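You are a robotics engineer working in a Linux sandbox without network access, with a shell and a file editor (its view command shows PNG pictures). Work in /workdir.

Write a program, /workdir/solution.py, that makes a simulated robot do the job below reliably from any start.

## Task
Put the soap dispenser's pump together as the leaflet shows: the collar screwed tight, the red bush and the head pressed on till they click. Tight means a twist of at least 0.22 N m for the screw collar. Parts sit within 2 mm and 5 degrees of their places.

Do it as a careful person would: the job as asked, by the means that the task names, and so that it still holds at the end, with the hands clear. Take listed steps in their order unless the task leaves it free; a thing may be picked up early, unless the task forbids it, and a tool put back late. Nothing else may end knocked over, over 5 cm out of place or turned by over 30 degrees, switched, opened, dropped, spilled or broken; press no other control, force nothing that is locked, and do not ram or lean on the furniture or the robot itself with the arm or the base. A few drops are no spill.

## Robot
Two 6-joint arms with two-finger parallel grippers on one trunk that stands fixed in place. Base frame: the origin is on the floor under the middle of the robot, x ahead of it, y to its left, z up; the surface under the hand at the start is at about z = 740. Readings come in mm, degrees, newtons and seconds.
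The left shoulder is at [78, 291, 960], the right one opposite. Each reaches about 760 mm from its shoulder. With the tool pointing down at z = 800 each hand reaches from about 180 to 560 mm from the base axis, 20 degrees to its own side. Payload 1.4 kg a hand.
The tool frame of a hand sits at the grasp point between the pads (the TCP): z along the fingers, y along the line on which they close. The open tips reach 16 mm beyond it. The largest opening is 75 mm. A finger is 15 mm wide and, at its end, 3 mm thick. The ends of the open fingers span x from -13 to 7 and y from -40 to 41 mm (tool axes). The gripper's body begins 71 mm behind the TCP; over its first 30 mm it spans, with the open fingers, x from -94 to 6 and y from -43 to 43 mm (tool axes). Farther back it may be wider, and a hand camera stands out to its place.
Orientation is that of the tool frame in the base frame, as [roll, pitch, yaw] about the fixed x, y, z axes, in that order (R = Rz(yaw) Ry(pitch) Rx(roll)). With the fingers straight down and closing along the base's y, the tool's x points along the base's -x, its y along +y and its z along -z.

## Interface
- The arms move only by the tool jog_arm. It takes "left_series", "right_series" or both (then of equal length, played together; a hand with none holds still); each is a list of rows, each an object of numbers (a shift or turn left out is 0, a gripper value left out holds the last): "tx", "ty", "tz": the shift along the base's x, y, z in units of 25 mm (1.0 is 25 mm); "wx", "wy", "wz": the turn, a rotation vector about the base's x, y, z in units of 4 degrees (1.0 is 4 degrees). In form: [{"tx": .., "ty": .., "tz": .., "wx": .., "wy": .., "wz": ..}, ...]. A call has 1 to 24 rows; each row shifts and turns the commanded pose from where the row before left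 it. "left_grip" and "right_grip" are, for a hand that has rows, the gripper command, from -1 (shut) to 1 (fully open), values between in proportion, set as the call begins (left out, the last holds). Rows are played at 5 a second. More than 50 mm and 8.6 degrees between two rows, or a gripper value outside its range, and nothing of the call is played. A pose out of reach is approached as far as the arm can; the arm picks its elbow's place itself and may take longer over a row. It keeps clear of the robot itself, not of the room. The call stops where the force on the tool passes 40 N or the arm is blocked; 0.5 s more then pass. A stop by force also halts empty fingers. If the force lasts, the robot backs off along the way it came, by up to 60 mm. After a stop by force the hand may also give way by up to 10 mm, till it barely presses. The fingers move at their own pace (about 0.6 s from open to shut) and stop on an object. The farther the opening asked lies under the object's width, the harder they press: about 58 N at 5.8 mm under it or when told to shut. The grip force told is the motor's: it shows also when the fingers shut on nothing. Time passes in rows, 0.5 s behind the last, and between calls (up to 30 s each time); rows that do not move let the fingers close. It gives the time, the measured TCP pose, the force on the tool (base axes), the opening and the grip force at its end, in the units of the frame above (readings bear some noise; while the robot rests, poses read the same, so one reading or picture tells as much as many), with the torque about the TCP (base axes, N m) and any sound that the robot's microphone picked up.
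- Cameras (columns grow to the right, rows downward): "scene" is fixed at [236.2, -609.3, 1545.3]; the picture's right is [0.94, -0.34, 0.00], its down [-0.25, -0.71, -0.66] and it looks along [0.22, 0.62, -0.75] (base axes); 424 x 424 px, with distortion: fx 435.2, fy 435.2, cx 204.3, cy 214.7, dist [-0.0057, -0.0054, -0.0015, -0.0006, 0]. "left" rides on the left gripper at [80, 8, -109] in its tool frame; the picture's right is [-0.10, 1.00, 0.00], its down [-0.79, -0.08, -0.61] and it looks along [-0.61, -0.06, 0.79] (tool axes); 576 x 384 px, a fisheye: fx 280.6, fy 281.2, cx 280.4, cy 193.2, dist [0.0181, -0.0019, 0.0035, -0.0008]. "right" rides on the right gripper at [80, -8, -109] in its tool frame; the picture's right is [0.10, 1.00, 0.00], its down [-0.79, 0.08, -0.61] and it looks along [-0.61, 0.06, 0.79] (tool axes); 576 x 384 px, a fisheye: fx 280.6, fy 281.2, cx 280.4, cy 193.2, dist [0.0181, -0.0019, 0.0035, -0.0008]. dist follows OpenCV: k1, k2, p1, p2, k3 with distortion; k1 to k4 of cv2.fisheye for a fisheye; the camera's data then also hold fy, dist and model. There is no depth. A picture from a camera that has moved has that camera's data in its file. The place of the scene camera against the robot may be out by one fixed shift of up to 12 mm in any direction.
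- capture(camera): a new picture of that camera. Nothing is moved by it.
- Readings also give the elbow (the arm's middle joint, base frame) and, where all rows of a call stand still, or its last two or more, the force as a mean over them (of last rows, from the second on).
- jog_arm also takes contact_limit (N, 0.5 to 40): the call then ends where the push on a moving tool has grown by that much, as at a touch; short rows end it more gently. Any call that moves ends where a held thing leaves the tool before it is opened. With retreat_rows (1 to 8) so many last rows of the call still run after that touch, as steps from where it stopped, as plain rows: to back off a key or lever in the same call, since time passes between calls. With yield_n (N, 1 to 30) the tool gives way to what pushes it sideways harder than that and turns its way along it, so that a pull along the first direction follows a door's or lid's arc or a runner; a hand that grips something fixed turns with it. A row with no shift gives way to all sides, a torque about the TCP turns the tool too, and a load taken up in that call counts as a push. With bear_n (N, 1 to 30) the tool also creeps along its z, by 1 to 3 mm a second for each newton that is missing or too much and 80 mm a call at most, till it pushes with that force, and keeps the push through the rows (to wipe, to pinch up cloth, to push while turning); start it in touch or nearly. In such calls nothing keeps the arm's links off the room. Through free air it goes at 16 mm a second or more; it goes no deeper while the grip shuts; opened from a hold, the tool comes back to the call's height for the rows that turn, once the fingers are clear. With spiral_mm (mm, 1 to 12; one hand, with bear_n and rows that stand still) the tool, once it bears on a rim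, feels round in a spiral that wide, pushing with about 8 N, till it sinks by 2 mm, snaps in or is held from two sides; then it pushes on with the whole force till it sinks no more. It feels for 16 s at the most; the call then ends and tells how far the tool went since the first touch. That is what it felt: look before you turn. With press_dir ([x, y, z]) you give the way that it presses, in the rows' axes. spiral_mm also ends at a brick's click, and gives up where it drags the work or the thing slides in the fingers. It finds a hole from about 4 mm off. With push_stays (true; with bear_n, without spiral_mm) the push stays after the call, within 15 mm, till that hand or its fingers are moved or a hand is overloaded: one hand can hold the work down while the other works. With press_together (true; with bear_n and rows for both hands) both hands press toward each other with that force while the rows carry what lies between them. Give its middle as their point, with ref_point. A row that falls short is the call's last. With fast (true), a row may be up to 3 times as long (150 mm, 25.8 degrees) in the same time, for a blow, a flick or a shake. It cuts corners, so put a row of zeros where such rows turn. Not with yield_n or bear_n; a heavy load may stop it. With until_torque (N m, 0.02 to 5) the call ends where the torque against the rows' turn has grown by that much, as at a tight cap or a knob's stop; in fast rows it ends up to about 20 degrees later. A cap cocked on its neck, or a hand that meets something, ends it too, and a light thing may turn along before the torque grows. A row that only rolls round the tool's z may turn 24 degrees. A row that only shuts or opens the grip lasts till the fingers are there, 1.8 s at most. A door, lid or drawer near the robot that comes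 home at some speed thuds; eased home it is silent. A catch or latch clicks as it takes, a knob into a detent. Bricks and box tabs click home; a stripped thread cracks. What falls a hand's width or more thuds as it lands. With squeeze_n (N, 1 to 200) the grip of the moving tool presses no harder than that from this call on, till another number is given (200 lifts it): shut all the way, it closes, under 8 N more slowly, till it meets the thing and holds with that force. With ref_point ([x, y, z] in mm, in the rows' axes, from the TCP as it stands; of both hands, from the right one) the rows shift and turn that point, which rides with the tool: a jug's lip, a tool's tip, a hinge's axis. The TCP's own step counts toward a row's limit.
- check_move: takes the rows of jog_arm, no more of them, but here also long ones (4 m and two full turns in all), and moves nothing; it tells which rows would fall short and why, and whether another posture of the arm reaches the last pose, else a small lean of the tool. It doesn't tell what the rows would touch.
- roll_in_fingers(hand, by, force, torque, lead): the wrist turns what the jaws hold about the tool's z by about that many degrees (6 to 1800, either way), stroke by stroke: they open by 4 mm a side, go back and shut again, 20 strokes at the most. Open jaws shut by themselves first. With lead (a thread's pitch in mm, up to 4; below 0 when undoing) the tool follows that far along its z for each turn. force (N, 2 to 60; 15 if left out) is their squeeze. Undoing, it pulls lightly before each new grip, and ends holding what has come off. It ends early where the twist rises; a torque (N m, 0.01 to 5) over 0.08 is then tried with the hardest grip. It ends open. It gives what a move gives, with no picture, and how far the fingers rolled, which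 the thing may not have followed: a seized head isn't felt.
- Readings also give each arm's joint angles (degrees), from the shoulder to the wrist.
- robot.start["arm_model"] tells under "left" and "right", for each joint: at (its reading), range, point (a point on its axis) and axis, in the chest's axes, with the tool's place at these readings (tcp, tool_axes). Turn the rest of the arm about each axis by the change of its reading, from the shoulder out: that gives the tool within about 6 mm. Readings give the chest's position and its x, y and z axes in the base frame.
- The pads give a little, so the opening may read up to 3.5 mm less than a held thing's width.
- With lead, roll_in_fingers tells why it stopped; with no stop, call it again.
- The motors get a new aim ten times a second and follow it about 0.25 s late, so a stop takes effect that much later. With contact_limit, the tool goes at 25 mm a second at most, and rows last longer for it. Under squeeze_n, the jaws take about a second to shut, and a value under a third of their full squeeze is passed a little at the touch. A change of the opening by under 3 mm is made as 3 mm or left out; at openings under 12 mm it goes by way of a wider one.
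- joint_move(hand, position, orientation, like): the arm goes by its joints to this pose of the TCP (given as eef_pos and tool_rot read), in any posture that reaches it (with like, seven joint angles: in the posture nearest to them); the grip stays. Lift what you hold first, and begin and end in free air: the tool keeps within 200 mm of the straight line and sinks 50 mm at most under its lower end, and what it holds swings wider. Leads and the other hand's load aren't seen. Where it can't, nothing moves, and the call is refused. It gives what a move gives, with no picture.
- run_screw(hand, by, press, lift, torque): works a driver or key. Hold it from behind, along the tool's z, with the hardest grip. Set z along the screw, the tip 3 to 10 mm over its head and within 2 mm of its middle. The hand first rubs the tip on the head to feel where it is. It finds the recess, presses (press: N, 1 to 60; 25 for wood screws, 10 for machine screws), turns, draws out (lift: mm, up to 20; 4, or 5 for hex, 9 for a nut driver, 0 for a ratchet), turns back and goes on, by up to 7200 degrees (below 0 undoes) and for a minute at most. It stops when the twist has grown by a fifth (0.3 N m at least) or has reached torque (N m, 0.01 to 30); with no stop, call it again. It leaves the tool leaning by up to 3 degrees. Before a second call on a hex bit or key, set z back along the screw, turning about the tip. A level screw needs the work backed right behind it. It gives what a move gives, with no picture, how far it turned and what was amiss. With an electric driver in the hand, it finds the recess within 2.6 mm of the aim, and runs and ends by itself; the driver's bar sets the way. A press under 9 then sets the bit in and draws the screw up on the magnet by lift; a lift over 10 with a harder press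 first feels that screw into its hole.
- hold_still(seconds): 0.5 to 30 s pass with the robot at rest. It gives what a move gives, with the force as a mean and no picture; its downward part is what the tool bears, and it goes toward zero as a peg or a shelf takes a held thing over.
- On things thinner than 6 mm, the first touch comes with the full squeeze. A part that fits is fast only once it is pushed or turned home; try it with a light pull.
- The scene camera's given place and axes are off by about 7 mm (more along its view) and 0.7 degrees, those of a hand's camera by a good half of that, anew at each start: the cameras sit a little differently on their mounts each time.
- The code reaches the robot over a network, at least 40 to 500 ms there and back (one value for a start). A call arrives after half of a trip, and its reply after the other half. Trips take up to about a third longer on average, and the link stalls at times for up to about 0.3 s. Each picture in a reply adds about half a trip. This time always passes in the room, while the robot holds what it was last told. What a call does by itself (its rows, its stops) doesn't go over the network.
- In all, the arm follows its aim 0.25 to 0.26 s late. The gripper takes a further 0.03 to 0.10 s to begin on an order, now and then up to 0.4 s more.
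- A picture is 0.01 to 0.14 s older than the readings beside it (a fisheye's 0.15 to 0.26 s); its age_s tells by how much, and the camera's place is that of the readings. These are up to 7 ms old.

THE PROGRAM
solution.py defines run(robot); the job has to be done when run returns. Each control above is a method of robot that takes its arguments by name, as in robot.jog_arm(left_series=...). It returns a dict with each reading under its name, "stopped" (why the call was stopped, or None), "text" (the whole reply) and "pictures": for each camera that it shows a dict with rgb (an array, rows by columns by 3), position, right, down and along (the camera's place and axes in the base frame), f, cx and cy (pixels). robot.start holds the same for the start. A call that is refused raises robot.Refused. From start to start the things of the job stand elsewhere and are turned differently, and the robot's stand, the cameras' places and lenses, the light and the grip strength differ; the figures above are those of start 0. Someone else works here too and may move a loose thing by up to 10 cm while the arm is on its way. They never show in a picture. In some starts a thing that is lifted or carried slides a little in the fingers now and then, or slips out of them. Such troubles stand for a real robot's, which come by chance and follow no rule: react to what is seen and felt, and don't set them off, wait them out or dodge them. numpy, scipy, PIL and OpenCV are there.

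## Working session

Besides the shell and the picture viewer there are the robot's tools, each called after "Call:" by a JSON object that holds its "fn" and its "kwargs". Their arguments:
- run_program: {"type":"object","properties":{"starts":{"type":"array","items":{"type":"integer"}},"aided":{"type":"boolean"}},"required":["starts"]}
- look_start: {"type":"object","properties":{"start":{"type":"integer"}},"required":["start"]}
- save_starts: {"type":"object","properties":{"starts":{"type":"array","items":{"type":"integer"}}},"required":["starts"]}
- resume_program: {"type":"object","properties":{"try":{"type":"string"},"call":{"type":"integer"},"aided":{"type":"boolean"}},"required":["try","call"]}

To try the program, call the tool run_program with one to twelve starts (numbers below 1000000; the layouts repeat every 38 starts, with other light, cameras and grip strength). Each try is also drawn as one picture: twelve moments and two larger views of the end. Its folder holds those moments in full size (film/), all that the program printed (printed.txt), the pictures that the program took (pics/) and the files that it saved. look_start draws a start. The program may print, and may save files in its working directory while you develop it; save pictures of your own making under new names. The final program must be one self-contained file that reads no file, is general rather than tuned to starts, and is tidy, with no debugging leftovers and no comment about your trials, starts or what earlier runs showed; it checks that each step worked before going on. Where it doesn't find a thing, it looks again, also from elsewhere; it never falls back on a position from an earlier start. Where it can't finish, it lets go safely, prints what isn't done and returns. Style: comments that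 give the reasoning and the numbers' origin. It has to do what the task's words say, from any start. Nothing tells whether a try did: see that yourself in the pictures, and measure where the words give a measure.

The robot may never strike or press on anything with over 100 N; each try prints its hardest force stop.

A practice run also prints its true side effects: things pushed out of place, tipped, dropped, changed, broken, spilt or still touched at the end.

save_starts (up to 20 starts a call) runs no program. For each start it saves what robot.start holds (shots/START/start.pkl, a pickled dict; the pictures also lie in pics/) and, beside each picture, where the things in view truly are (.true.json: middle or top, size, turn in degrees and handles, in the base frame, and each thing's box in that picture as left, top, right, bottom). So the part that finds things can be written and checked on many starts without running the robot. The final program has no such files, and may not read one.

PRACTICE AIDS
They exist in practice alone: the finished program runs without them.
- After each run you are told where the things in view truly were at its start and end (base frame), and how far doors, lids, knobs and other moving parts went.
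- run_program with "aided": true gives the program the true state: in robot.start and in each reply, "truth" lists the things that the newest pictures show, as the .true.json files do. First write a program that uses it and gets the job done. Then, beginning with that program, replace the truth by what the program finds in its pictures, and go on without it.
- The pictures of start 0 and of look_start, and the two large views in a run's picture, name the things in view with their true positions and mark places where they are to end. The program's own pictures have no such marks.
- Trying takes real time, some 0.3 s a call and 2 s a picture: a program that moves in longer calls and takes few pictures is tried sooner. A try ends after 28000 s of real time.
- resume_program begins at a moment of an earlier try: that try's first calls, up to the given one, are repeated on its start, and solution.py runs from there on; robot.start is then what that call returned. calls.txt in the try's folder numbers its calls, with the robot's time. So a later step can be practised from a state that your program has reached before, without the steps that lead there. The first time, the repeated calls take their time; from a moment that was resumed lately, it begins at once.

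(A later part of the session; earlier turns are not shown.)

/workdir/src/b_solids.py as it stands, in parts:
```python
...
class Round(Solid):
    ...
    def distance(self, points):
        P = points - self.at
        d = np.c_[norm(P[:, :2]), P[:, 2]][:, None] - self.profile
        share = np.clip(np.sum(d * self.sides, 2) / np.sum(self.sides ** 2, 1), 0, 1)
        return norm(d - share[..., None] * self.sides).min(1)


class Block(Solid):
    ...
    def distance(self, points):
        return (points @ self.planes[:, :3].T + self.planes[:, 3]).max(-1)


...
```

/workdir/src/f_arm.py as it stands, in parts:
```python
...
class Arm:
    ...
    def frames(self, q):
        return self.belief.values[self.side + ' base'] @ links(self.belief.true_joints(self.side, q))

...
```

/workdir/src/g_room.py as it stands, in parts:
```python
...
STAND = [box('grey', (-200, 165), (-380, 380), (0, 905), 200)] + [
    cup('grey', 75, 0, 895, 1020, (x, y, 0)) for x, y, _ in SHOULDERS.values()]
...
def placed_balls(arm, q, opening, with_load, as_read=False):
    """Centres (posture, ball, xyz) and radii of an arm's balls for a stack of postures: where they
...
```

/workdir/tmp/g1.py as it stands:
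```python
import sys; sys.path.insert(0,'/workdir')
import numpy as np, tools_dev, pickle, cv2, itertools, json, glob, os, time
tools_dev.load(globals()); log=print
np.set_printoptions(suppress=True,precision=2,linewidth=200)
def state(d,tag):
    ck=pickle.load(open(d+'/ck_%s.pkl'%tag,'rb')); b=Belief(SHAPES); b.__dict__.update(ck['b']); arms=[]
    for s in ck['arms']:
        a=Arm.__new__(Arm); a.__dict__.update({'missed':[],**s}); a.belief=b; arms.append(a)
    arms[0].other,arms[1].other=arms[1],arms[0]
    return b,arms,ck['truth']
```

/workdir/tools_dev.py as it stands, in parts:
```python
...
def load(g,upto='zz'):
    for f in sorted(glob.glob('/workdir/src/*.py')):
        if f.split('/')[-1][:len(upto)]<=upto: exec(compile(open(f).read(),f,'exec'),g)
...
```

Call:
{"fn": "run_program", "kwargs": {"starts": [305,306,308,309,311,323,324,327], "aided": true}}

```text
start 305: the program ran to its end; ended at 282 s after 138 calls; force stops 0; side effects: none; picture: runs/063_start305/film.png
truly, at the start (base frame, mm): soap dispenser middle [536.0, -88.0, 811.0], turned 104.0 degrees; seal ring middle [415.0, -260.0, 745.0], turned 90.0 degrees; pump barrel middle [422.0, 190.0, 780.0], turned 82.0 degrees; dip tube middle [565.0, -455.0, 789.0], turned -81.0 degrees; valve ball middle [477.0, 236.0, 758.0], turned -40.0 degrees; pump spring middle [589.0, -171.0, 748.0], turned -79.0 degrees; pump piston middle [555.0, -392.0, 785.0], turned -81.0 degrees; guide bush middle [603.0, 91.0, 750.0], turned 106.0 degrees; screw collar middle [428.0, -159.0, 751.0], turned 37.0 degrees; pump head middle [497.0, 86.0, 765.0], turned -118.0 degrees; drying board middle [531.0, 134.0, 771.0], turned -77.0 degrees; drying board middle [544.0,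 -329.0, 777.0], turned -81.0 degrees
truly, at the end (base frame, mm): soap dispenser middle [357.0, 4.0, 811.0], turned 56.0 degrees; seal ring middle [415.0, -260.0, 745.0], turned 90.0 degrees; pump barrel middle [422.0, 190.0, 780.0], turned 82.0 degrees; dip tube middle [565.0, -455.0, 789.0], turned -81.0 degrees; valve ball middle [477.0, 236.0, 758.0], turned -40.0 degrees; pump spring middle [589.0, -171.0, 748.0], turned -79.0 degrees; pump piston middle [555.0, -392.0, 785.0], turned -81.0 degrees; guide bush middle [603.0, 91.0, 750.0], turned 106.0 degrees; screw collar middle [457.0, -237.0, 751.0], turned 73.0 degrees; pump head middle [497.0, 86.0, 765.0], turned -118.0 degrees; drying board middle [531.0, 134.0, 771.0], turned -77.0 degrees; drying board middle [544.0, -329.0, 777.0], turned -81.0 degrees
FAILED , line 2879, in persist
    if tag==STOP[0]: raise SystemError('stop at '+tag)
                     ^^^^^^^^^^^^^^^^^^^^^^^^^^^^^^^^^
SystemError: stop at ring

start 306: the program ran to its end; ended at 237 s after 120 calls; force stops 0; side effects: none; picture: runs/063_start306/film.png
truly, at the start (base frame, mm): soap dispenser middle [348.0, -244.0, 811.0], turned 25.0 degrees; seal ring middle [424.0, -38.0, 745.0], turned 56.0 degrees; pump barrel middle [499.0, -14.0, 780.0], turned 89.0 degrees; dip tube middle [509.0, -390.0, 789.0], turned -90.0 degrees; valve ball middle [403.0, 96.0, 746.0], turned 15.0 degrees; pump spring middle [421.0, -188.0, 758.0], turned -81.0 degrees; pump piston middle [509.0, -326.0, 785.0], turned -90.0 degrees; guide bush middle [423.0, 311.0, 747.0], turned -126.0 degrees; screw collar middle [573.0, 6.0, 751.0], turned 77.0 degrees; pump head middle [616.0, 277.0, 753.0], turned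 118.0 degrees; drying board middle [508.0, -262.0, 777.0], turned -90.0 degrees; drying board middle [493.0, 204.0, 771.0], turned -85.0 degrees
truly, at the end (base frame, mm): soap dispenser middle [345.0, 0.0, 811.0], turned -129.0 degrees; seal ring middle [424.0, -38.0, 745.0], turned 56.0 degrees; pump barrel middle [499.0, -14.0, 780.0], turned 89.0 degrees; dip tube middle [509.0, -390.0, 789.0], turned -90.0 degrees; valve ball middle [403.0, 96.0, 746.0], turned 15.0 degrees; pump spring middle [421.0, -188.0, 758.0], turned -81.0 degrees; pump piston middle [509.0, -326.0, 785.0], turned -90.0 degrees; guide bush middle [423.0, 311.0, 747.0], turned -126.0 degrees; screw collar middle [573.0, 6.0, 751.0], turned 77.0 degrees; pump head middle [616.0, 277.0, 753.0], turned 118.0 degrees; drying board middle [493.0, 204.0, 771.0], turned -85.0 degrees; drying board middle [508.0, -262.0, 777.0], turned -90.0 degrees
FAILED , line 2879, in persist
    if tag==STOP[0]: raise SystemError('stop at '+tag)
                     ^^^^^^^^^^^^^^^^^^^^^^^^^^^^^^^^^
SystemError: stop at ring

start 308: the program ran to its end; ended at 204 s after 118 calls; force stops 0; side effects: none; picture: runs/063_start308/film.png
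truly, at the start (base frame, mm): soap dispenser middle [516.0, -29.0, 811.0], turned 96.0 degrees; seal ring middle [569.0, -213.0, 745.0], turned 28.0 degrees; pump barrel middle [554.0, 174.0, 780.0], turned 119.0 degrees; dip tube middle [448.0, -413.0, 789.0], turned -83.0 degrees; valve ball middle [354.0, 80.0, 746.0], turned 103.0 degrees; pump spring middle [379.0, -86.0, 758.0], turned -132.0 degrees; pump piston middle [441.0, -350.0, 785.0], turned -83.0 degrees; guide bush middle [436.0, 31.0, 747.0], turned 68.0 degrees; screw collar middle [559.0, -126.0, 751.0], turned -116.0 degrees; pump head middle [478.0, 106.0, 765.0], turned 52.0 degrees; drying board middle [434.0, -286.0, 777.0], turned -83.0 degrees; drying board middle [436.0, 173.0, 771.0], turned -88.0 degrees
truly, at the end (base frame, mm): soap dispenser middle [348.0, -2.0, 811.0], turned 175.0 degrees; seal ring middle [569.0, -213.0, 745.0], turned 28.0 degrees; pump barrel middle [554.0, 174.0, 780.0], turned 119.0 degrees; dip tube middle [448.0, -413.0, 789.0], turned -83.0 degrees; valve ball middle [354.0, 80.0, 746.0], turned 103.0 degrees; pump spring middle [379.0, -86.0, 758.0], turned -132.0 degrees; pump piston middle [441.0, -350.0, 785.0], turned -83.0 degrees; guide bush middle [436.0, 31.0, 747.0], turned 68.0 degrees; screw collar middle [559.0, -126.0, 751.0], turned -116.0 degrees; pump head middle [478.0, 106.0, 765.0], turned 52.0 degrees; drying board middle [436.0, 173.0, 771.0], turned -88.0 degrees; drying board middle [434.0, -286.0, 777.0], turned -83.0 degrees
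FAILED , line 2879, in persist
    if tag==STOP[0]: raise SystemError('stop at '+tag)
                     ^^^^^^^^^^^^^^^^^^^^^^^^^^^^^^^^^
SystemError: stop at ring

start 309: the program ran to its end; ended at 245 s after 123 calls; force stops 0; side effects: none; picture: runs/063_start309/film.png
truly, at the start (base frame, mm): soap dispenser middle [554.0, -124.0, 811.0], turned 172.0 degrees; seal ring middle [525.0, -282.0, 745.0], turned 35.0 degrees; pump barrel middle [435.0, 273.0, 792.0], turned -115.0 degrees; dip tube middle [423.0, -326.0, 789.0], turned -89.0 degrees; valve ball middle [434.0, -3.0, 746.0], turned 178.0 degrees; pump spring middle [370.0, -394.0, 758.0], turned 145.0 degrees; pump piston middle [422.0, -262.0, 785.0], turned -89.0 degrees; guide bush middle [388.0, 34.0, 747.0], turned 103.0 degrees; screw collar middle [524.0, -13.0, 751.0], turned -121.0 degrees; pump head middle [313.0, 101.0, 765.0], turned 60.0 degrees; drying board middle [361.0, 170.0, 771.0], turned -105.0 degrees; drying board middle [422.0, -198.0, 777.0], turned -89.0 degrees
truly, at the end (base frame, mm): soap dispenser middle [311.0, -12.0, 811.0], turned -149.0 degrees; seal ring middle [525.0, -282.0, 745.0], turned 35.0 degrees; pump barrel middle [435.0, 273.0, 792.0], turned -115.0 degrees; dip tube middle [423.0, -326.0, 789.0], turned -89.0 degrees; valve ball middle [434.0, -3.0, 746.0], turned 178.0 degrees; pump spring middle [370.0, -394.0, 758.0], turned 145.0 degrees; pump piston middle [422.0, -262.0, 785.0], turned -89.0 degrees; guide bush middle [388.0, 34.0, 747.0], turned 103.0 degrees; screw collar middle [524.0, -13.0, 751.0], turned -121.0 degrees; pump head middle [313.0, 101.0, 765.0], turned 60.0 degrees; drying board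 middle [361.0, 170.0, 771.0], turned -105.0 degrees; drying board middle [422.0, -198.0, 777.0], turned -89.0 degrees
FAILED , line 2879, in persist
    if tag==STOP[0]: raise SystemError('stop at '+tag)
                     ^^^^^^^^^^^^^^^^^^^^^^^^^^^^^^^^^
SystemError: stop at ring

start 311: the program ran to its end; ended at 721 s after 378 calls; force stops 0; side effects: pump bottle is still touched; picture: runs/063_start311/film.png
truly, at the start (base frame, mm): soap dispenser middle [519.0, 82.0, 811.0], turned -172.0 degrees; seal ring middle [577.0, -16.0, 745.0], turned -45.0 degrees; pump barrel middle [484.0, 480.0, 780.0], turned 93.0 degrees; dip tube middle [392.0, -280.0, 789.0], turned -93.0 degrees; valve ball middle [542.0, 147.0, 746.0], turned -157.0 degrees; pump spring middle [396.0, -48.0, 770.0], turned -137.0 degrees; pump piston middle [395.0, -216.0, 785.0], turned -93.0 degrees; guide bush middle [392.0, 66.0, 747.0], turned -67.0 degrees; screw collar middle [337.0, -107.0, 758.0], turned 73.0 degrees; pump head middle [365.0, 228.0, 753.0], turned 123.0 degrees; drying board middle [455.0, 300.0, 771.0], turned -90.0 degrees; drying board middle [398.0, -152.0, 777.0], turned -93.0 degrees
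truly, at the end (base frame, mm): soap dispenser middle [181.0, 65.0, 769.0], turned 18.0 degrees; seal ring middle [577.0, -16.0, 745.0], turned -45.0 degrees; pump barrel middle [484.0, 480.0, 780.0], turned 93.0 degrees; dip tube middle [392.0, -280.0, 789.0], turned -93.0 degrees; valve ball middle [542.0, 147.0, 746.0], turned -157.0 degrees; pump spring middle [396.0, -48.0, 770.0], turned -137.0 degrees; pump piston middle [395.0, -216.0, 785.0], turned -93.0 degrees; guide bush middle [371.0, 45.0, 747.0], turned -53.0 degrees; screw collar middle [337.0, -107.0, 758.0], turned 73.0 degrees; pump head middle [365.0, 228.0, 753.0], turned 123.0 degrees; drying board middle [455.0, 300.0, 771.0], turned -90.0 degrees; drying board middle [398.0, -152.0, 777.0], turned -93.0 degrees
Gave up, as a pose was out of reach.  Not done: stand the bottle in reach; put the ring in; put the barrel in; put the tube in; put the ball in; put the spring in; put the piston in; put the bush in; put the collar in; screw the collar tight; put the head in.

start 323: the program ran to its end; ended at 230 s after 115 calls; force stops 0; side effects: none; picture: runs/063_start323/film.png
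truly, at the start (base frame, mm): soap dispenser middle [516.0, -1.0, 811.0], turned -123.0 degrees; seal ring middle [405.0, -180.0, 753.0], turned -147.0 degrees; pump barrel middle [382.0, 281.0, 780.0], turned 126.0 degrees; dip tube middle [455.0, -348.0, 789.0], turned -90.0 degrees; valve ball middle [516.0, 310.0, 746.0], turned -31.0 degrees; pump spring middle [492.0, -225.0, 770.0], turned 164.0 degrees; pump piston middle [455.0, -284.0, 785.0], turned -90.0 degrees; guide bush middle [536.0, 98.0, 747.0], turned 63.0 degrees; screw collar middle [551.0, -281.0, 751.0], turned 21.0 degrees; pump head middle [357.0, -60.0, 753.0], turned -155.0 degrees; drying board middle [351.0, 143.0, 771.0], turned -103.0 degrees; drying board middle [455.0, -220.0, 777.0], turned -90.0 degrees
truly, at the end (base frame, mm): soap dispenser middle [422.0, 3.0, 811.0], turned -19.0 degrees; seal ring middle [405.0, -180.0, 753.0], turned -147.0 degrees; pump barrel middle [382.0, 281.0, 780.0], turned 126.0 degrees; dip tube middle [455.0, -348.0, 789.0], turned -90.0 degrees; valve ball middle [516.0, 310.0, 746.0], turned -31.0 degrees; pump spring middle [492.0, -225.0, 770.0], turned 164.0 degrees; pump piston middle [455.0, -284.0, 785.0], turned -90.0 degrees; guide bush middle [536.0, 98.0, 747.0], turned 63.0 degrees; screw collar middle [551.0, -281.0, 751.0], turned 21.0 degrees; pump head middle [357.0, -60.0, 753.0], turned -155.0 degrees; drying board middle [350.0, 144.0, 771.0], turned -103.0 degrees; drying board middle [455.0, -220.0, 777.0], turned -90.0 degrees; leaflet middle [736.0, -98.0, 873.0], turned -89.0 degrees
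FAILED , line 2879, in persist
    if tag==STOP[0]: raise SystemError('stop at '+tag)
                     ^^^^^^^^^^^^^^^^^^^^^^^^^^^^^^^^^
SystemError: stop at ring

start 324: the program ran to its end; ended at 239 s after 122 calls; force stops 0; side effects: none; picture: runs/063_start324/film.png
truly, at the start (base frame, mm): soap dispenser middle [465.0, -37.0, 811.0], turned 32.0 degrees; seal ring middle [597.0, -72.0, 745.0], turned 105.0 degrees; pump barrel middle [417.0, 247.0, 780.0], turned 116.0 degrees; dip tube middle [508.0, -436.0, 789.0], turned -86.0 degrees; pump spring middle [406.0, -234.0, 758.0], turned 118.0 degrees; pump piston middle [504.0, -372.0, 785.0], turned -86.0 degrees; guide bush middle [522.0, 207.0, 759.0], turned -146.0 degrees; screw collar middle [604.0, -392.0, 751.0], turned -41.0 degrees; pump head middle [586.0, 214.0, 753.0], turned 12.0 degrees; drying board middle [500.0, -308.0, 777.0], turned -86.0 degrees
truly, at the end (base frame, mm): soap dispenser middle [360.0, 2.0, 811.0], turned -161.0 degrees; seal ring middle [597.0, -72.0, 745.0], turned 105.0 degrees; pump barrel middle [417.0, 247.0, 780.0], turned 116.0 degrees; dip tube middle [508.0, -436.0, 789.0], turned -86.0 degrees; pump spring middle [406.0, -234.0, 758.0], turned 118.0 degrees; pump piston middle [504.0, -372.0, 785.0], turned -86.0 degrees; guide bush middle [522.0, 207.0, 759.0], turned -146.0 degrees; screw collar middle [604.0, -392.0, 751.0], turned -41.0 degrees; pump head middle [586.0, 214.0, 753.0], turned 12.0 degrees; drying board middle [505.0, 150.0, 771.0], turned -90.0 degrees; drying board middle [500.0, -308.0, 777.0], turned -86.0 degrees; leaflet middle [779.0, 30.0, 873.0], turned -100.0 degrees
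FAILED , line 2879, in persist
    if tag==STOP[0]: raise SystemError('stop at '+tag)
                     ^^^^^^^^^^^^^^^^^^^^^^^^^^^^^^^^^
SystemError: stop at ring

start 327: the program ran to its end; ended at 561 s after 269 calls; force stops 0; side effects: pump bottle is still touched; picture: runs/063_start327/film.png
truly, at the start (base frame, mm): soap dispenser middle [562.0, 5.0, 811.0], turned -46.0 degrees; seal ring middle [289.0, -37.0, 745.0], turned 146.0 degrees; pump barrel middle [534.0, 312.0, 780.0], turned -18.0 degrees; dip tube middle [455.0, -348.0, 789.0], turned -90.0 degrees; valve ball middle [455.0, 213.0, 746.0], turned 54.0 degrees; pump spring middle [540.0, -196.0, 758.0], turned 22.0 degrees; pump piston middle [455.0, -284.0, 785.0], turned -90.0 degrees; guide bush middle [537.0, 93.0, 747.0], turned 165.0 degrees; screw collar middle [551.0, -258.0, 751.0], turned -92.0 degrees; pump head middle [469.0, 143.0, 753.0], turned -100.0 degrees; drying board middle [398.0, 198.0, 771.0], turned -94.0 degrees; drying board middle [455.0, -220.0, 777.0], turned -90.0 degrees
truly, at the end (base frame, mm): soap dispenser middle [275.0, 285.0, 858.0], turned -5.0 degrees; seal ring middle [289.0, -37.0, 745.0], turned 146.0 degrees; pump barrel middle [534.0, 312.0, 780.0], turned -18.0 degrees; dip tube middle [455.0, -348.0, 789.0], turned -90.0 degrees; valve ball middle [455.0, 213.0, 746.0], turned 54.0 degrees; pump spring middle [540.0, -196.0, 758.0], turned 22.0 degrees; pump piston middle [455.0, -284.0, 785.0], turned -90.0 degrees; guide bush middle [537.0, 93.0, 747.0], turned 165.0 degrees; screw collar middle [551.0, -258.0, 751.0], turned -92.0 degrees; pump head middle [469.0, 143.0, 753.0], turned -100.0 degrees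; drying board middle [398.0, 198.0, 771.0], turned -94.0 degrees; drying board middle [455.0, -220.0, 777.0], turned -90.0 degrees
Gave up, as a pose was out of reach.  Not done: stand the bottle in reach; put the ring in; put the barrel in; put the tube in; put the ball in; put the spring in; put the piston in; put the bush in; put the collar in; screw the collar tight; put the head in.
```

```bash
cd /workdir; grep -A400 "DROP bottle \[" runs/063_start327/log.txt | grep -v "^      fit\|^   look\|head pan\|^      try" | head -60 | cut -c1-230; echo ======; grep -A1500 "DROP bottle \[" runs/063_start311/log.txt | grep -v "^      fit\|^   look\|head pan\|^      try" | head -60 | cut -c1-230
```

```text
DROP bottle [375.53  -1.98 792.36] [-0.24  0.57  0.79]
TROUBLE () DROP bottle
   lost bottle 0.0
   search bottle 0.87 [181.59  28.44 771.93] 91.0
   locate bottle 2 0.69
   locate bottle 2 0.50
   search bottle 0.83 [180.97  27.76 770.21] 89.0
   locate bottle 2 0.68
   locate bottle 2 0.42
   search bottle 0.92 [180.26  28.88 770.19] 89.0
   locate bottle 2 0.51
TROUBLE () the bottle is not to be found
   search bottle 0.85 [180.96  26.77 770.09] 89.0
   locate bottle 2 0.68
   locate bottle 2 0.50
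   search bottle 0.86 [181.09  26.97 772.35] 91.0
   locate bottle 2 0.68
      bottle  belief [181.37  96.6  770.42] tilt 90.6 sd [2.91 1.54 1.56] truth [194.0, 100.0, 770.0] 90 [732.0, 809.0]
station [360.   0.] 6.5 4.5666618065900595
grasp bottle left cost 17.7 opening 36.5 pitch 80
   at grip [-0.41  0.59  0.59 -0.36 -0.18  0.05]
   shut 31.7 32.3
   in hand bottle lean 81 tips 126.5 opening 31.7 [132.38  -0.63  32.82]
   landing -9 tilt 90 drop 0
   ! 233 jog_arm None | left hand out of reach, approached as far as the arm can: row 13 (row 13: joint 4 at its end (1 is at the shoulder); short by 10.0 mm and 3.0 degrees)
TROUBLE () a pose was out of reach
   ! 235 jog_arm None | left hand out of reach, approached as far as the arm can: row 1 (row 1: joint 4 at its end (1 is at the shoulder); short by 20.0 mm and 4.0 degrees)
   attempt back_off a pose was out of reach
   landing -9 tilt 90 drop 0
   ! 236 jog_arm None | left hand out of reach, approached as far as the arm can: row 1 (row 1: joint 4 at its end (1 is at the shoulder); short by 18.0 mm and 2.0 degrees)
   attempt set_down a pose was out of reach
station [360.   0.] 6.5 4.538539190277239
      still bottle 240 share 0.86 was 0.96 moved 0.33
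   in hand bottle lean 81 tips 126.5 opening 31.7 [132.38  -0.63  32.82]
   landing -9 tilt 90 drop 0
   ! 238 jog_arm None | left hand out of reach, approached as far as the arm can: row 1 (row 1: joint 4 at its end (1 is at the shoulder); short by 19.0 mm and 2.0 degrees)
TROUBLE () a pose was out of reach
   ! 240 jog_arm None | left hand out of reach, approached as far as the arm can: row 1 (row 1: joint 4 at its end (1 is at the shoulder); short by 21.0 mm and 5.0 degrees)
   attempt back_off a pose was out of reach
station [360.   0.] 6.5 4.538523716482809
      still bottle 239 share 0.90 was 0.96 moved 0.41
   in hand bottle lean 81 tips 126.5 opening 31.7 [132.38  -0.63  32.82]
   landing -9 tilt 90 drop 0
   ! 242 jog_arm None | left hand out of reach, approached as far as the arm can: row 1 (row 1: joint 4 at its end (1 is at the shoulder); short by 18.0 mm and 2.0 degrees)
TROUBLE () a pose was out of reach
   ! 244 jog_arm None | left hand out of reach, approached as far as the arm can: row 1 (row 1: joint 4 at its end (1 is at the shoulder); short by 20.0 mm and 5.0 degrees)
   attempt back_off a pose was out of reach
station [360.   0.] 6.5 4.5385152053064015
      still bottle 239 share 0.88 was 0.96 moved 0.50
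   in hand bottle lean 81 tips 126.5 opening 31.7 [132.38  -0.63  32.82]
   landing -9 tilt 90 drop 0
   ! 246 jog_arm None | left hand out of reach, approached as far as the arm can: row 1 (row 1: joint 4 at its end (1 is at the shoulder); short by 18.0 mm and 2.0 degrees)
TROUBLE () a pose was out of reach
   ! 248 jog_arm None | left hand out of reach, approached as far as the arm can: row 1 (row 1: joint 4 at its end (1 is at the shoulder); short by 21.0 mm and 5.0 degrees)
   attempt back_off a pose was out of reach
   landing -9 tilt 90 drop 0
   ! 249 jog_arm None | left hand out of reach, approached as far as the arm can: row 1 (row 1: joint 4 at its end (1 is at the shoulder); short by 12.0 mm and 3.0 degrees)
   attempt set_down a pose was out of reach
station [360.   0.] 6.5 4.538491681413551
      still bottle 238 share 0.89 was 0.96 moved 0.47
======
DROP bottle [469.35  63.58 790.5 ] [-0.07  0.62  0.78]
TROUBLE () DROP bottle
   lost bottle 0.0
   search bottle 0.79 [211.12   3.56 770.45] 90.0
   locate bottle 2 0.62
   locate bottle 2 0.57
   locate bottle 2 0.57
   locate bottle 2 0.44
   search bottle 0.95 [210.05   2.52 770.2 ] 89.0
   ! 123 jog_arm None | left hand out of reach, approached as far as the arm can: row 13 (row 13: the arm would meet the robot's body; short by 21.0 mm and 2.0 degrees)
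TROUBLE () a pose was out of reach
   ! 126 jog_arm None | left hand out of reach, approached as far as the arm can: row 1 (row 1: the arm would meet the robot's body; short by 22.0 mm and 6.0 degrees)
TROUBLE () a pose was out of reach
   ! 129 jog_arm None | left hand out of reach, approached as far as the arm can: row 1 (row 1: the arm would meet the robot's body; short by 21.0 mm and 7.0 degrees)
TROUBLE () a pose was out of reach
   locate bottle 2 0.59
   locate bottle 2 0.44
   search bottle 0.80 [208.76   2.76 770.62] 90.0
   locate bottle 2 0.55
   search bottle 0.81 [209.38   1.58 770.67] 90.0
   locate bottle 2 0.44
   search bottle 0.97 [209.     1.43 770.14] 90.0
   ! 227 jog_arm None | left hand out of reach, approached as far as the arm can: row 13 (row 13: the arm would meet the robot's body; short by 21.0 mm and 2.0 degrees)
TROUBLE () a pose was out of reach
   locate bottle 2 0.57
   locate bottle 2 0.44
   search bottle 0.77 [207.28   1.79 771.07] 91.0
   locate bottle 2 0.57
   ! 268 jog_arm None | left hand out of reach, approached as far as the arm can: row 19 (row 19: the arm would meet the robot's body; short by 14.0 mm and 6.0 degrees)
TROUBLE () a pose was out of reach
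   locate bottle 2 0.58
   locate bottle 2 0.54
   search bottle 0.74 [206.09   1.56 770.91] 90.0
   locate bottle 2 0.55
   search bottle 0.79 [206.39   0.52 770.41] 90.0
   locate bottle 2 0.43
   search bottle 0.99 [205.16   1.48 770.07] 88.0
   ! 365 jog_arm None | left hand out of reach, approached as far as the arm can: row 13 (row 13: the arm would meet the robot's body; short by 18.0 mm and 2.0 degrees)
TROUBLE () a pose was out of reach
   ! 368 jog_arm None | left hand out of reach, approached as far as the arm can: row 1 (row 1: the arm would meet the robot's body; short by 24.0 mm and 7.0 degrees)
TROUBLE () a pose was out of reach
   ! 371 jog_arm None | left hand out of reach, approached as far as the arm can: row 1 (row 1: the arm would meet the robot's body; short by 10.0 mm and 4.0 degrees)
TROUBLE () a pose was out of reach
   ! 374 jog_arm None | left hand out of reach, approached as far as the arm can: row 1 (row 1: the arm would meet the robot's body; short by 15.0 mm and 7.0 degrees)
TROUBLE () a pose was out of reach
time 779.5427985191345 calls 378 cpu 224.97331947
```

```bash
cd /workdir; for s in 305 306 308 309 323 324; do echo == $s; grep -A1500 "DROP bottle \[" runs/063_start$s/log.txt | grep "^grasp\|TROUBLE\|truth\|in hand" | cut -c1-130 | head -12; done
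```

```text
== 305
TROUBLE () the right arm fell short of its aim
TROUBLE () the right arm fell short of its aim
      bottle  belief [289.04 -71.64 770.64] tilt 91.0 sd [2.69 1.87 1.45] truth [293.0, -70.0, 770.0] 90 [734.0, 806.0]
grasp bottle left cost 3.0 opening 74 pitch 90
TROUBLE () no free way for the left arm
   in hand bottle lean 89 tips 61.0 opening 58.7 [68.2  -0.45 12.11]
grasp bottle right cost 2.1 opening 46 pitch 15
   in hand bottle lean 15 tips 124.7 opening 32.7 [ 34.11   0.25 136.95]
      bottle  belief [354.2    1.92 811.03] tilt 0.0 sd [1.22 1.29 0.48] truth [357.0, 4.0, 811.0] 0 [740.0, 882.0]
== 306
TROUBLE () the right arm fell short of its aim
TROUBLE () the right arm fell short of its aim
      bottle  belief [ 251.11 -143.49  771.79] tilt 88.6 sd [0.51 1.58 1.54] truth [252.0, -140.0, 770.0] 90 [734.0, 806.0]
grasp bottle right cost 2.1 opening 74 pitch 100
   in hand bottle lean 101 tips 61.2 opening 58.0 [-65.26   0.41  -1.72]
grasp bottle left cost 4.7 opening 46 pitch 15
   in hand bottle lean 15 tips 127.1 opening 32.0 [ 35.46  -0.03 139.08]
      bottle  belief [346.4   -2.38 811.11] tilt 0.0 sd [1.46 1.21 0.48] truth [345.0, 0.0, 811.0] 0 [740.0, 882.0]
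== 308
TROUBLE () DROP bottle
      bottle  belief [ 499.56 -117.71  770.51] tilt 89.6 sd [0.53 1.73 1.41] truth [498.0, -114.0, 770.0] 90 [730.0, 810.0]
grasp bottle right cost 8.1 opening 46 pitch 55
   in hand bottle lean 47 tips 128.1 opening 31.6 [100.2   -0.11 103.08]
      bottle  belief [349.28  -3.68 811.02] tilt 0.0 sd [1.34 1.2  0.48] truth [348.0, -2.0, 811.0] 0 [740.0, 882.0]
== 309
TROUBLE () a straight move leaves the reach of the arm
      bottle  belief [ 554.69 -122.65  811.  ] tilt 0.0 sd [1.5  1.48 0.48] truth [554.0, -125.0, 811.0] 0 [740.0, 882.0]
grasp bottle right cost 3.4 opening 46 pitch 25
   in hand bottle lean 25 tips 127.1 opening 32.4 [ 57.65   0.55 131.8 ]
      bottle  belief [311.3   -9.97 811.  ] tilt 0.0 sd [1.34 1.31 0.48] truth [311.0, -12.0, 811.0] 0 [740.0, 882.0]
== 323
TROUBLE () the left arm fell short of its aim
TROUBLE () the left arm fell short of its aim
TROUBLE () the left arm fell short of its aim
      bottle  belief [393.68  62.07 778.54] tilt 82.6 sd [0.58 1.72 1.53] truth [394.0, 64.0, 779.0] 82 [732.0, 826.0]
grasp bottle left cost 5.6 opening 46 pitch 35
   in hand bottle lean 34 tips 126.7 opening 32.7 [-75.94  -0.45 120.81]
      bottle  belief [421.41   0.47 810.99] tilt 0.0 sd [1.21 1.29 0.47] truth [422.0, 3.0, 811.0] 0 [740.0, 882.0]
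== 324
TROUBLE () the right arm fell short of its aim
TROUBLE () the right arm fell short of its aim
      bottle  belief [348.84 -66.41 771.37] tilt 88.9 sd [0.54 1.67 1.5 ] truth [360.0, -65.0, 770.0] 90 [737.0, 803.0]
grasp bottle right cost 2.5 opening 74 pitch 90
   in hand bottle lean 90 tips 62.1 opening 59.5 [-68.04   0.02  10.88]
grasp bottle left cost 4.7 opening 46 pitch 15
   in hand bottle lean 15 tips 126.4 opening 32.4 [ 36.09  -1.01 138.26]
      bottle  belief [351.26  -0.29 811.06] tilt 0.0 sd [1.21 1.29 0.48] truth [360.0, 2.0, 811.0] 0 [740.0, 882.0]
```

```bash
cd /workdir; export OMP_NUM_THREADS=1; grep -n "RANGES" src/*.py | cut -c1-170; python3 - <<'E'
import pickle
s=pickle.load(open([f for f in __import__('glob').glob('shots/*/start.pkl')][0],'rb'))
for j in s['arm_model']['left']['joints'] if 'joints' in s['arm_model']['left'] else s['arm_model']['left'].items(): print(j if not isinstance(j,dict) else (j['at'],j['range']))
E
grep -h "robot's body" runs/*/log.txt | wc -l; grep -l "robot's body" runs/*/log.txt; grep -l "at its end" runs/*/log.txt; grep -n "" runs/063_start311/forces.txt | tail -12 | cut -c1-130
```

```text
src/e_belief.py:16:RANGES = np.array([(-140, 140), (-80, 110), (42, 168), (-84, 84), (-84, 84), (-113, 113)])
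src/f_arm.py:82:        return np.where(((q > RANGES[:, 0]) & (q < RANGES[:, 1])).all(-1, keepdims=True), q, np.nan)
src/g_room.py:145:    stops = np.clip(np.vstack([arm.motors_for(np.array(drawn)), raised, HOME[arm.side], *scattered]), *RANGES.T)
src/j_hands.py:75:    margin = np.minimum(q - RANGES[:, 0], RANGES[:, 1] - q).min(-1)
('at', [41.5, 11.89, 0.0, 83.82, 83.87, 90.35, 41.38])
('range', [[-148.0, 173.0], [-88.0, 118.0], [0.0, 0.0], [2.0, 175.0], [-88.0, 88.0], [2.0, 178.0], [-118.0, 118.0]])
('point', [[60.0, 300.0, -40.9], [75.0, 286.7, 0.0], [75.0, 286.7, 0.0], [115.7, 250.7, 258.3], [302.8, 85.2, 293.7], [332.8, 58.7, 220.0], [303.5, 84.9, 184.4]])
('axis', [[0.0, 0.0, -1.0], [0.6626, 0.749, 0.0], [0.0, 0.0, 0.0], [0.6626, 0.749, 0.0], [0.6626, 0.749, 0.0], [0.749, -0.6625, 0.0074], [-0.0096, 0.0003, 1.0]])
('slides', [False, False, False, False, False, False, False])
('tcp', [260.8, 84.9, 53.0])
('tool_axes', [[-1.0, 0.002, -0.0096], [0.002, 1.0, -0.0003], [0.0096, -0.0003, -1.0]])
11
runs/012_start4/log.txt
runs/063_start311/log.txt
runs/041_start4/log.txt
runs/063_start327/log.txt
199:right 25.486 26.441 62.166 77.157 3.187 12.931 25.254 25.275 63.707 76.521 3.327 13.005 0.0 0.0 0.0 0.0 0.0 0.0 -4.2 -1.3 -1.9
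200:right 33.525 12.184 81.283 84.179 1.264 31.883 33.558 12.66 80.61 84.125 1.605 31.859 0.0 0.0 0.0 0.0 0.0 0.0 2.3 0.9 1.7 0.01
201:right 33.558 12.66 80.61 84.125 1.605 31.859 33.489 12.667 80.609 84.16 1.601 31.878 0.0 0.0 0.0 0.0 0.0 0.0 -0.9 -0.63 -1.03 
202:left -85.068 -2.41 112.805 71.222 -21.342 -93.083 -85.053 -2.41 112.82 71.212 -21.333 -93.025 0.0 0.0 0.0 0.0 0.0 0.0 0.16 -0.
203:right 33.489 12.667 80.609 84.16 1.601 31.878 33.474 12.677 80.562 84.187 1.609 31.867 0.0 0.0 0.0 0.0 0.0 0.0 0.28 0.45 0.28 
204:left -85.045 -2.409 112.86 71.211 -21.33 -93.034 -85.077 -2.408 112.882 71.219 -21.378 -93.103 0.0 0.0 0.0 0.0 0.0 0.0 0.15 0.
205:right 33.474 12.677 80.562 84.187 1.609 31.867 33.396 12.688 80.538 84.197 1.587 31.833 0.0 0.0 0.0 0.0 0.0 0.0 -0.1 0.65 0.28
206:left -85.117 -2.406 112.894 71.207 -21.376 -93.075 -85.117 -2.406 112.894 71.207 -21.376 -93.075 0.0 0.0 0.0 0.0 0.0 0.0 0.02 
207:right 33.396 12.688 80.538 84.197 1.587 31.833 33.358 12.733 80.498 84.204 1.601 31.809 0.0 0.0 0.0 0.0 0.0 0.0 -1.46 -0.62 -0
208:left -85.116 -2.406 112.912 71.206 -21.376 -93.077 -85.109 -2.395 112.908 71.227 -21.37 -93.082 0.0 0.0 0.0 0.0 0.0 0.0 0.37 0
209:left 9.3 -8.102 101.422 70.701 2.658 9.054 9.109 -7.934 102.358 69.882 2.131 8.684 0.0 0.0 0.0 0.0 0.0 0.0 -0.9 -1.3 -1.4 0.04
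210:right -9.3 -8.102 102.222 70.701 -2.658 -9.054 -9.302 -7.613 101.498 71.046 -2.099 -8.894 0.0 0.0 0.0 0.0 0.0 0.0 1.7 1.1 0.5 
```

```bash
cd /workdir; export OMP_NUM_THREADS=1; cat > tmp/b2.py <<'E'
exec(open('/workdir/tmp/g1.py').read())
b,arms,truth=state('runs/063_start311','bottle'); arm=arms[0]
q=np.array([[-85.053,-2.41,112.82,71.212,-21.333,-93.025]])
for read in (True,False):
    c,r=placed_balls(arm,q,75,False,read); c=c[0]
    for k,s in enumerate(STAND):
        d=s.distance(c)-r; i=d.argmin(); print(read,k,'%.1f'%d[i],i,c[i],r[i])
print(arm.frames(q)[0,6])
E
python3 tmp/b2.py; grep -h "robot's body" runs/012_start4/log.txt | cut -c1-200 | head -3; grep -h "at its end" runs/041_start4/log.txt | cut -c1-200 | head -3
```

```text
True 0 27.4 13 [106.73   9.37 933.78] 1.3931034482758622
True 1 69.8 0 [  61.07  287.62 1139.84] 50.0
True 2 183.5 11 [  88.4   -28.09 1118.55] 38.0
False 0 30.4 13 [118.65  16.56 936.81] 1.3931034482758622
False 1 71.0 0 [  65.35  287.53 1141.04] 50.0
False 2 185.7 11 [  93.02  -26.52 1119.2 ] 38.0
[[ -0.91  -0.15   0.39 112.28]
 [ -0.12   0.99   0.09  54.44]
 [ -0.4    0.03  -0.91 953.6 ]
 [  0.     0.     0.     1.  ]]
   ! 21 check_move None | left hand would fall short: row 1, 2 (row 1: the arm would meet the robot's body; short by 35.0 mm and 0.0 degrees; no clear posture reaches the last pose from here)
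left hand would fall short: row 1, 2 (row 1: the arm would meet the robot's body; short by 35.0 mm and 0.0 degrees; no clear posture reaches the last pose from here)
   ! 367 jog_arm None | right hand out of reach, approached as far as the arm can: row 1 (row 1: joint 4 at its end (1 is at the shoulder); short by 6.0 mm and 2.0 degrees)
```

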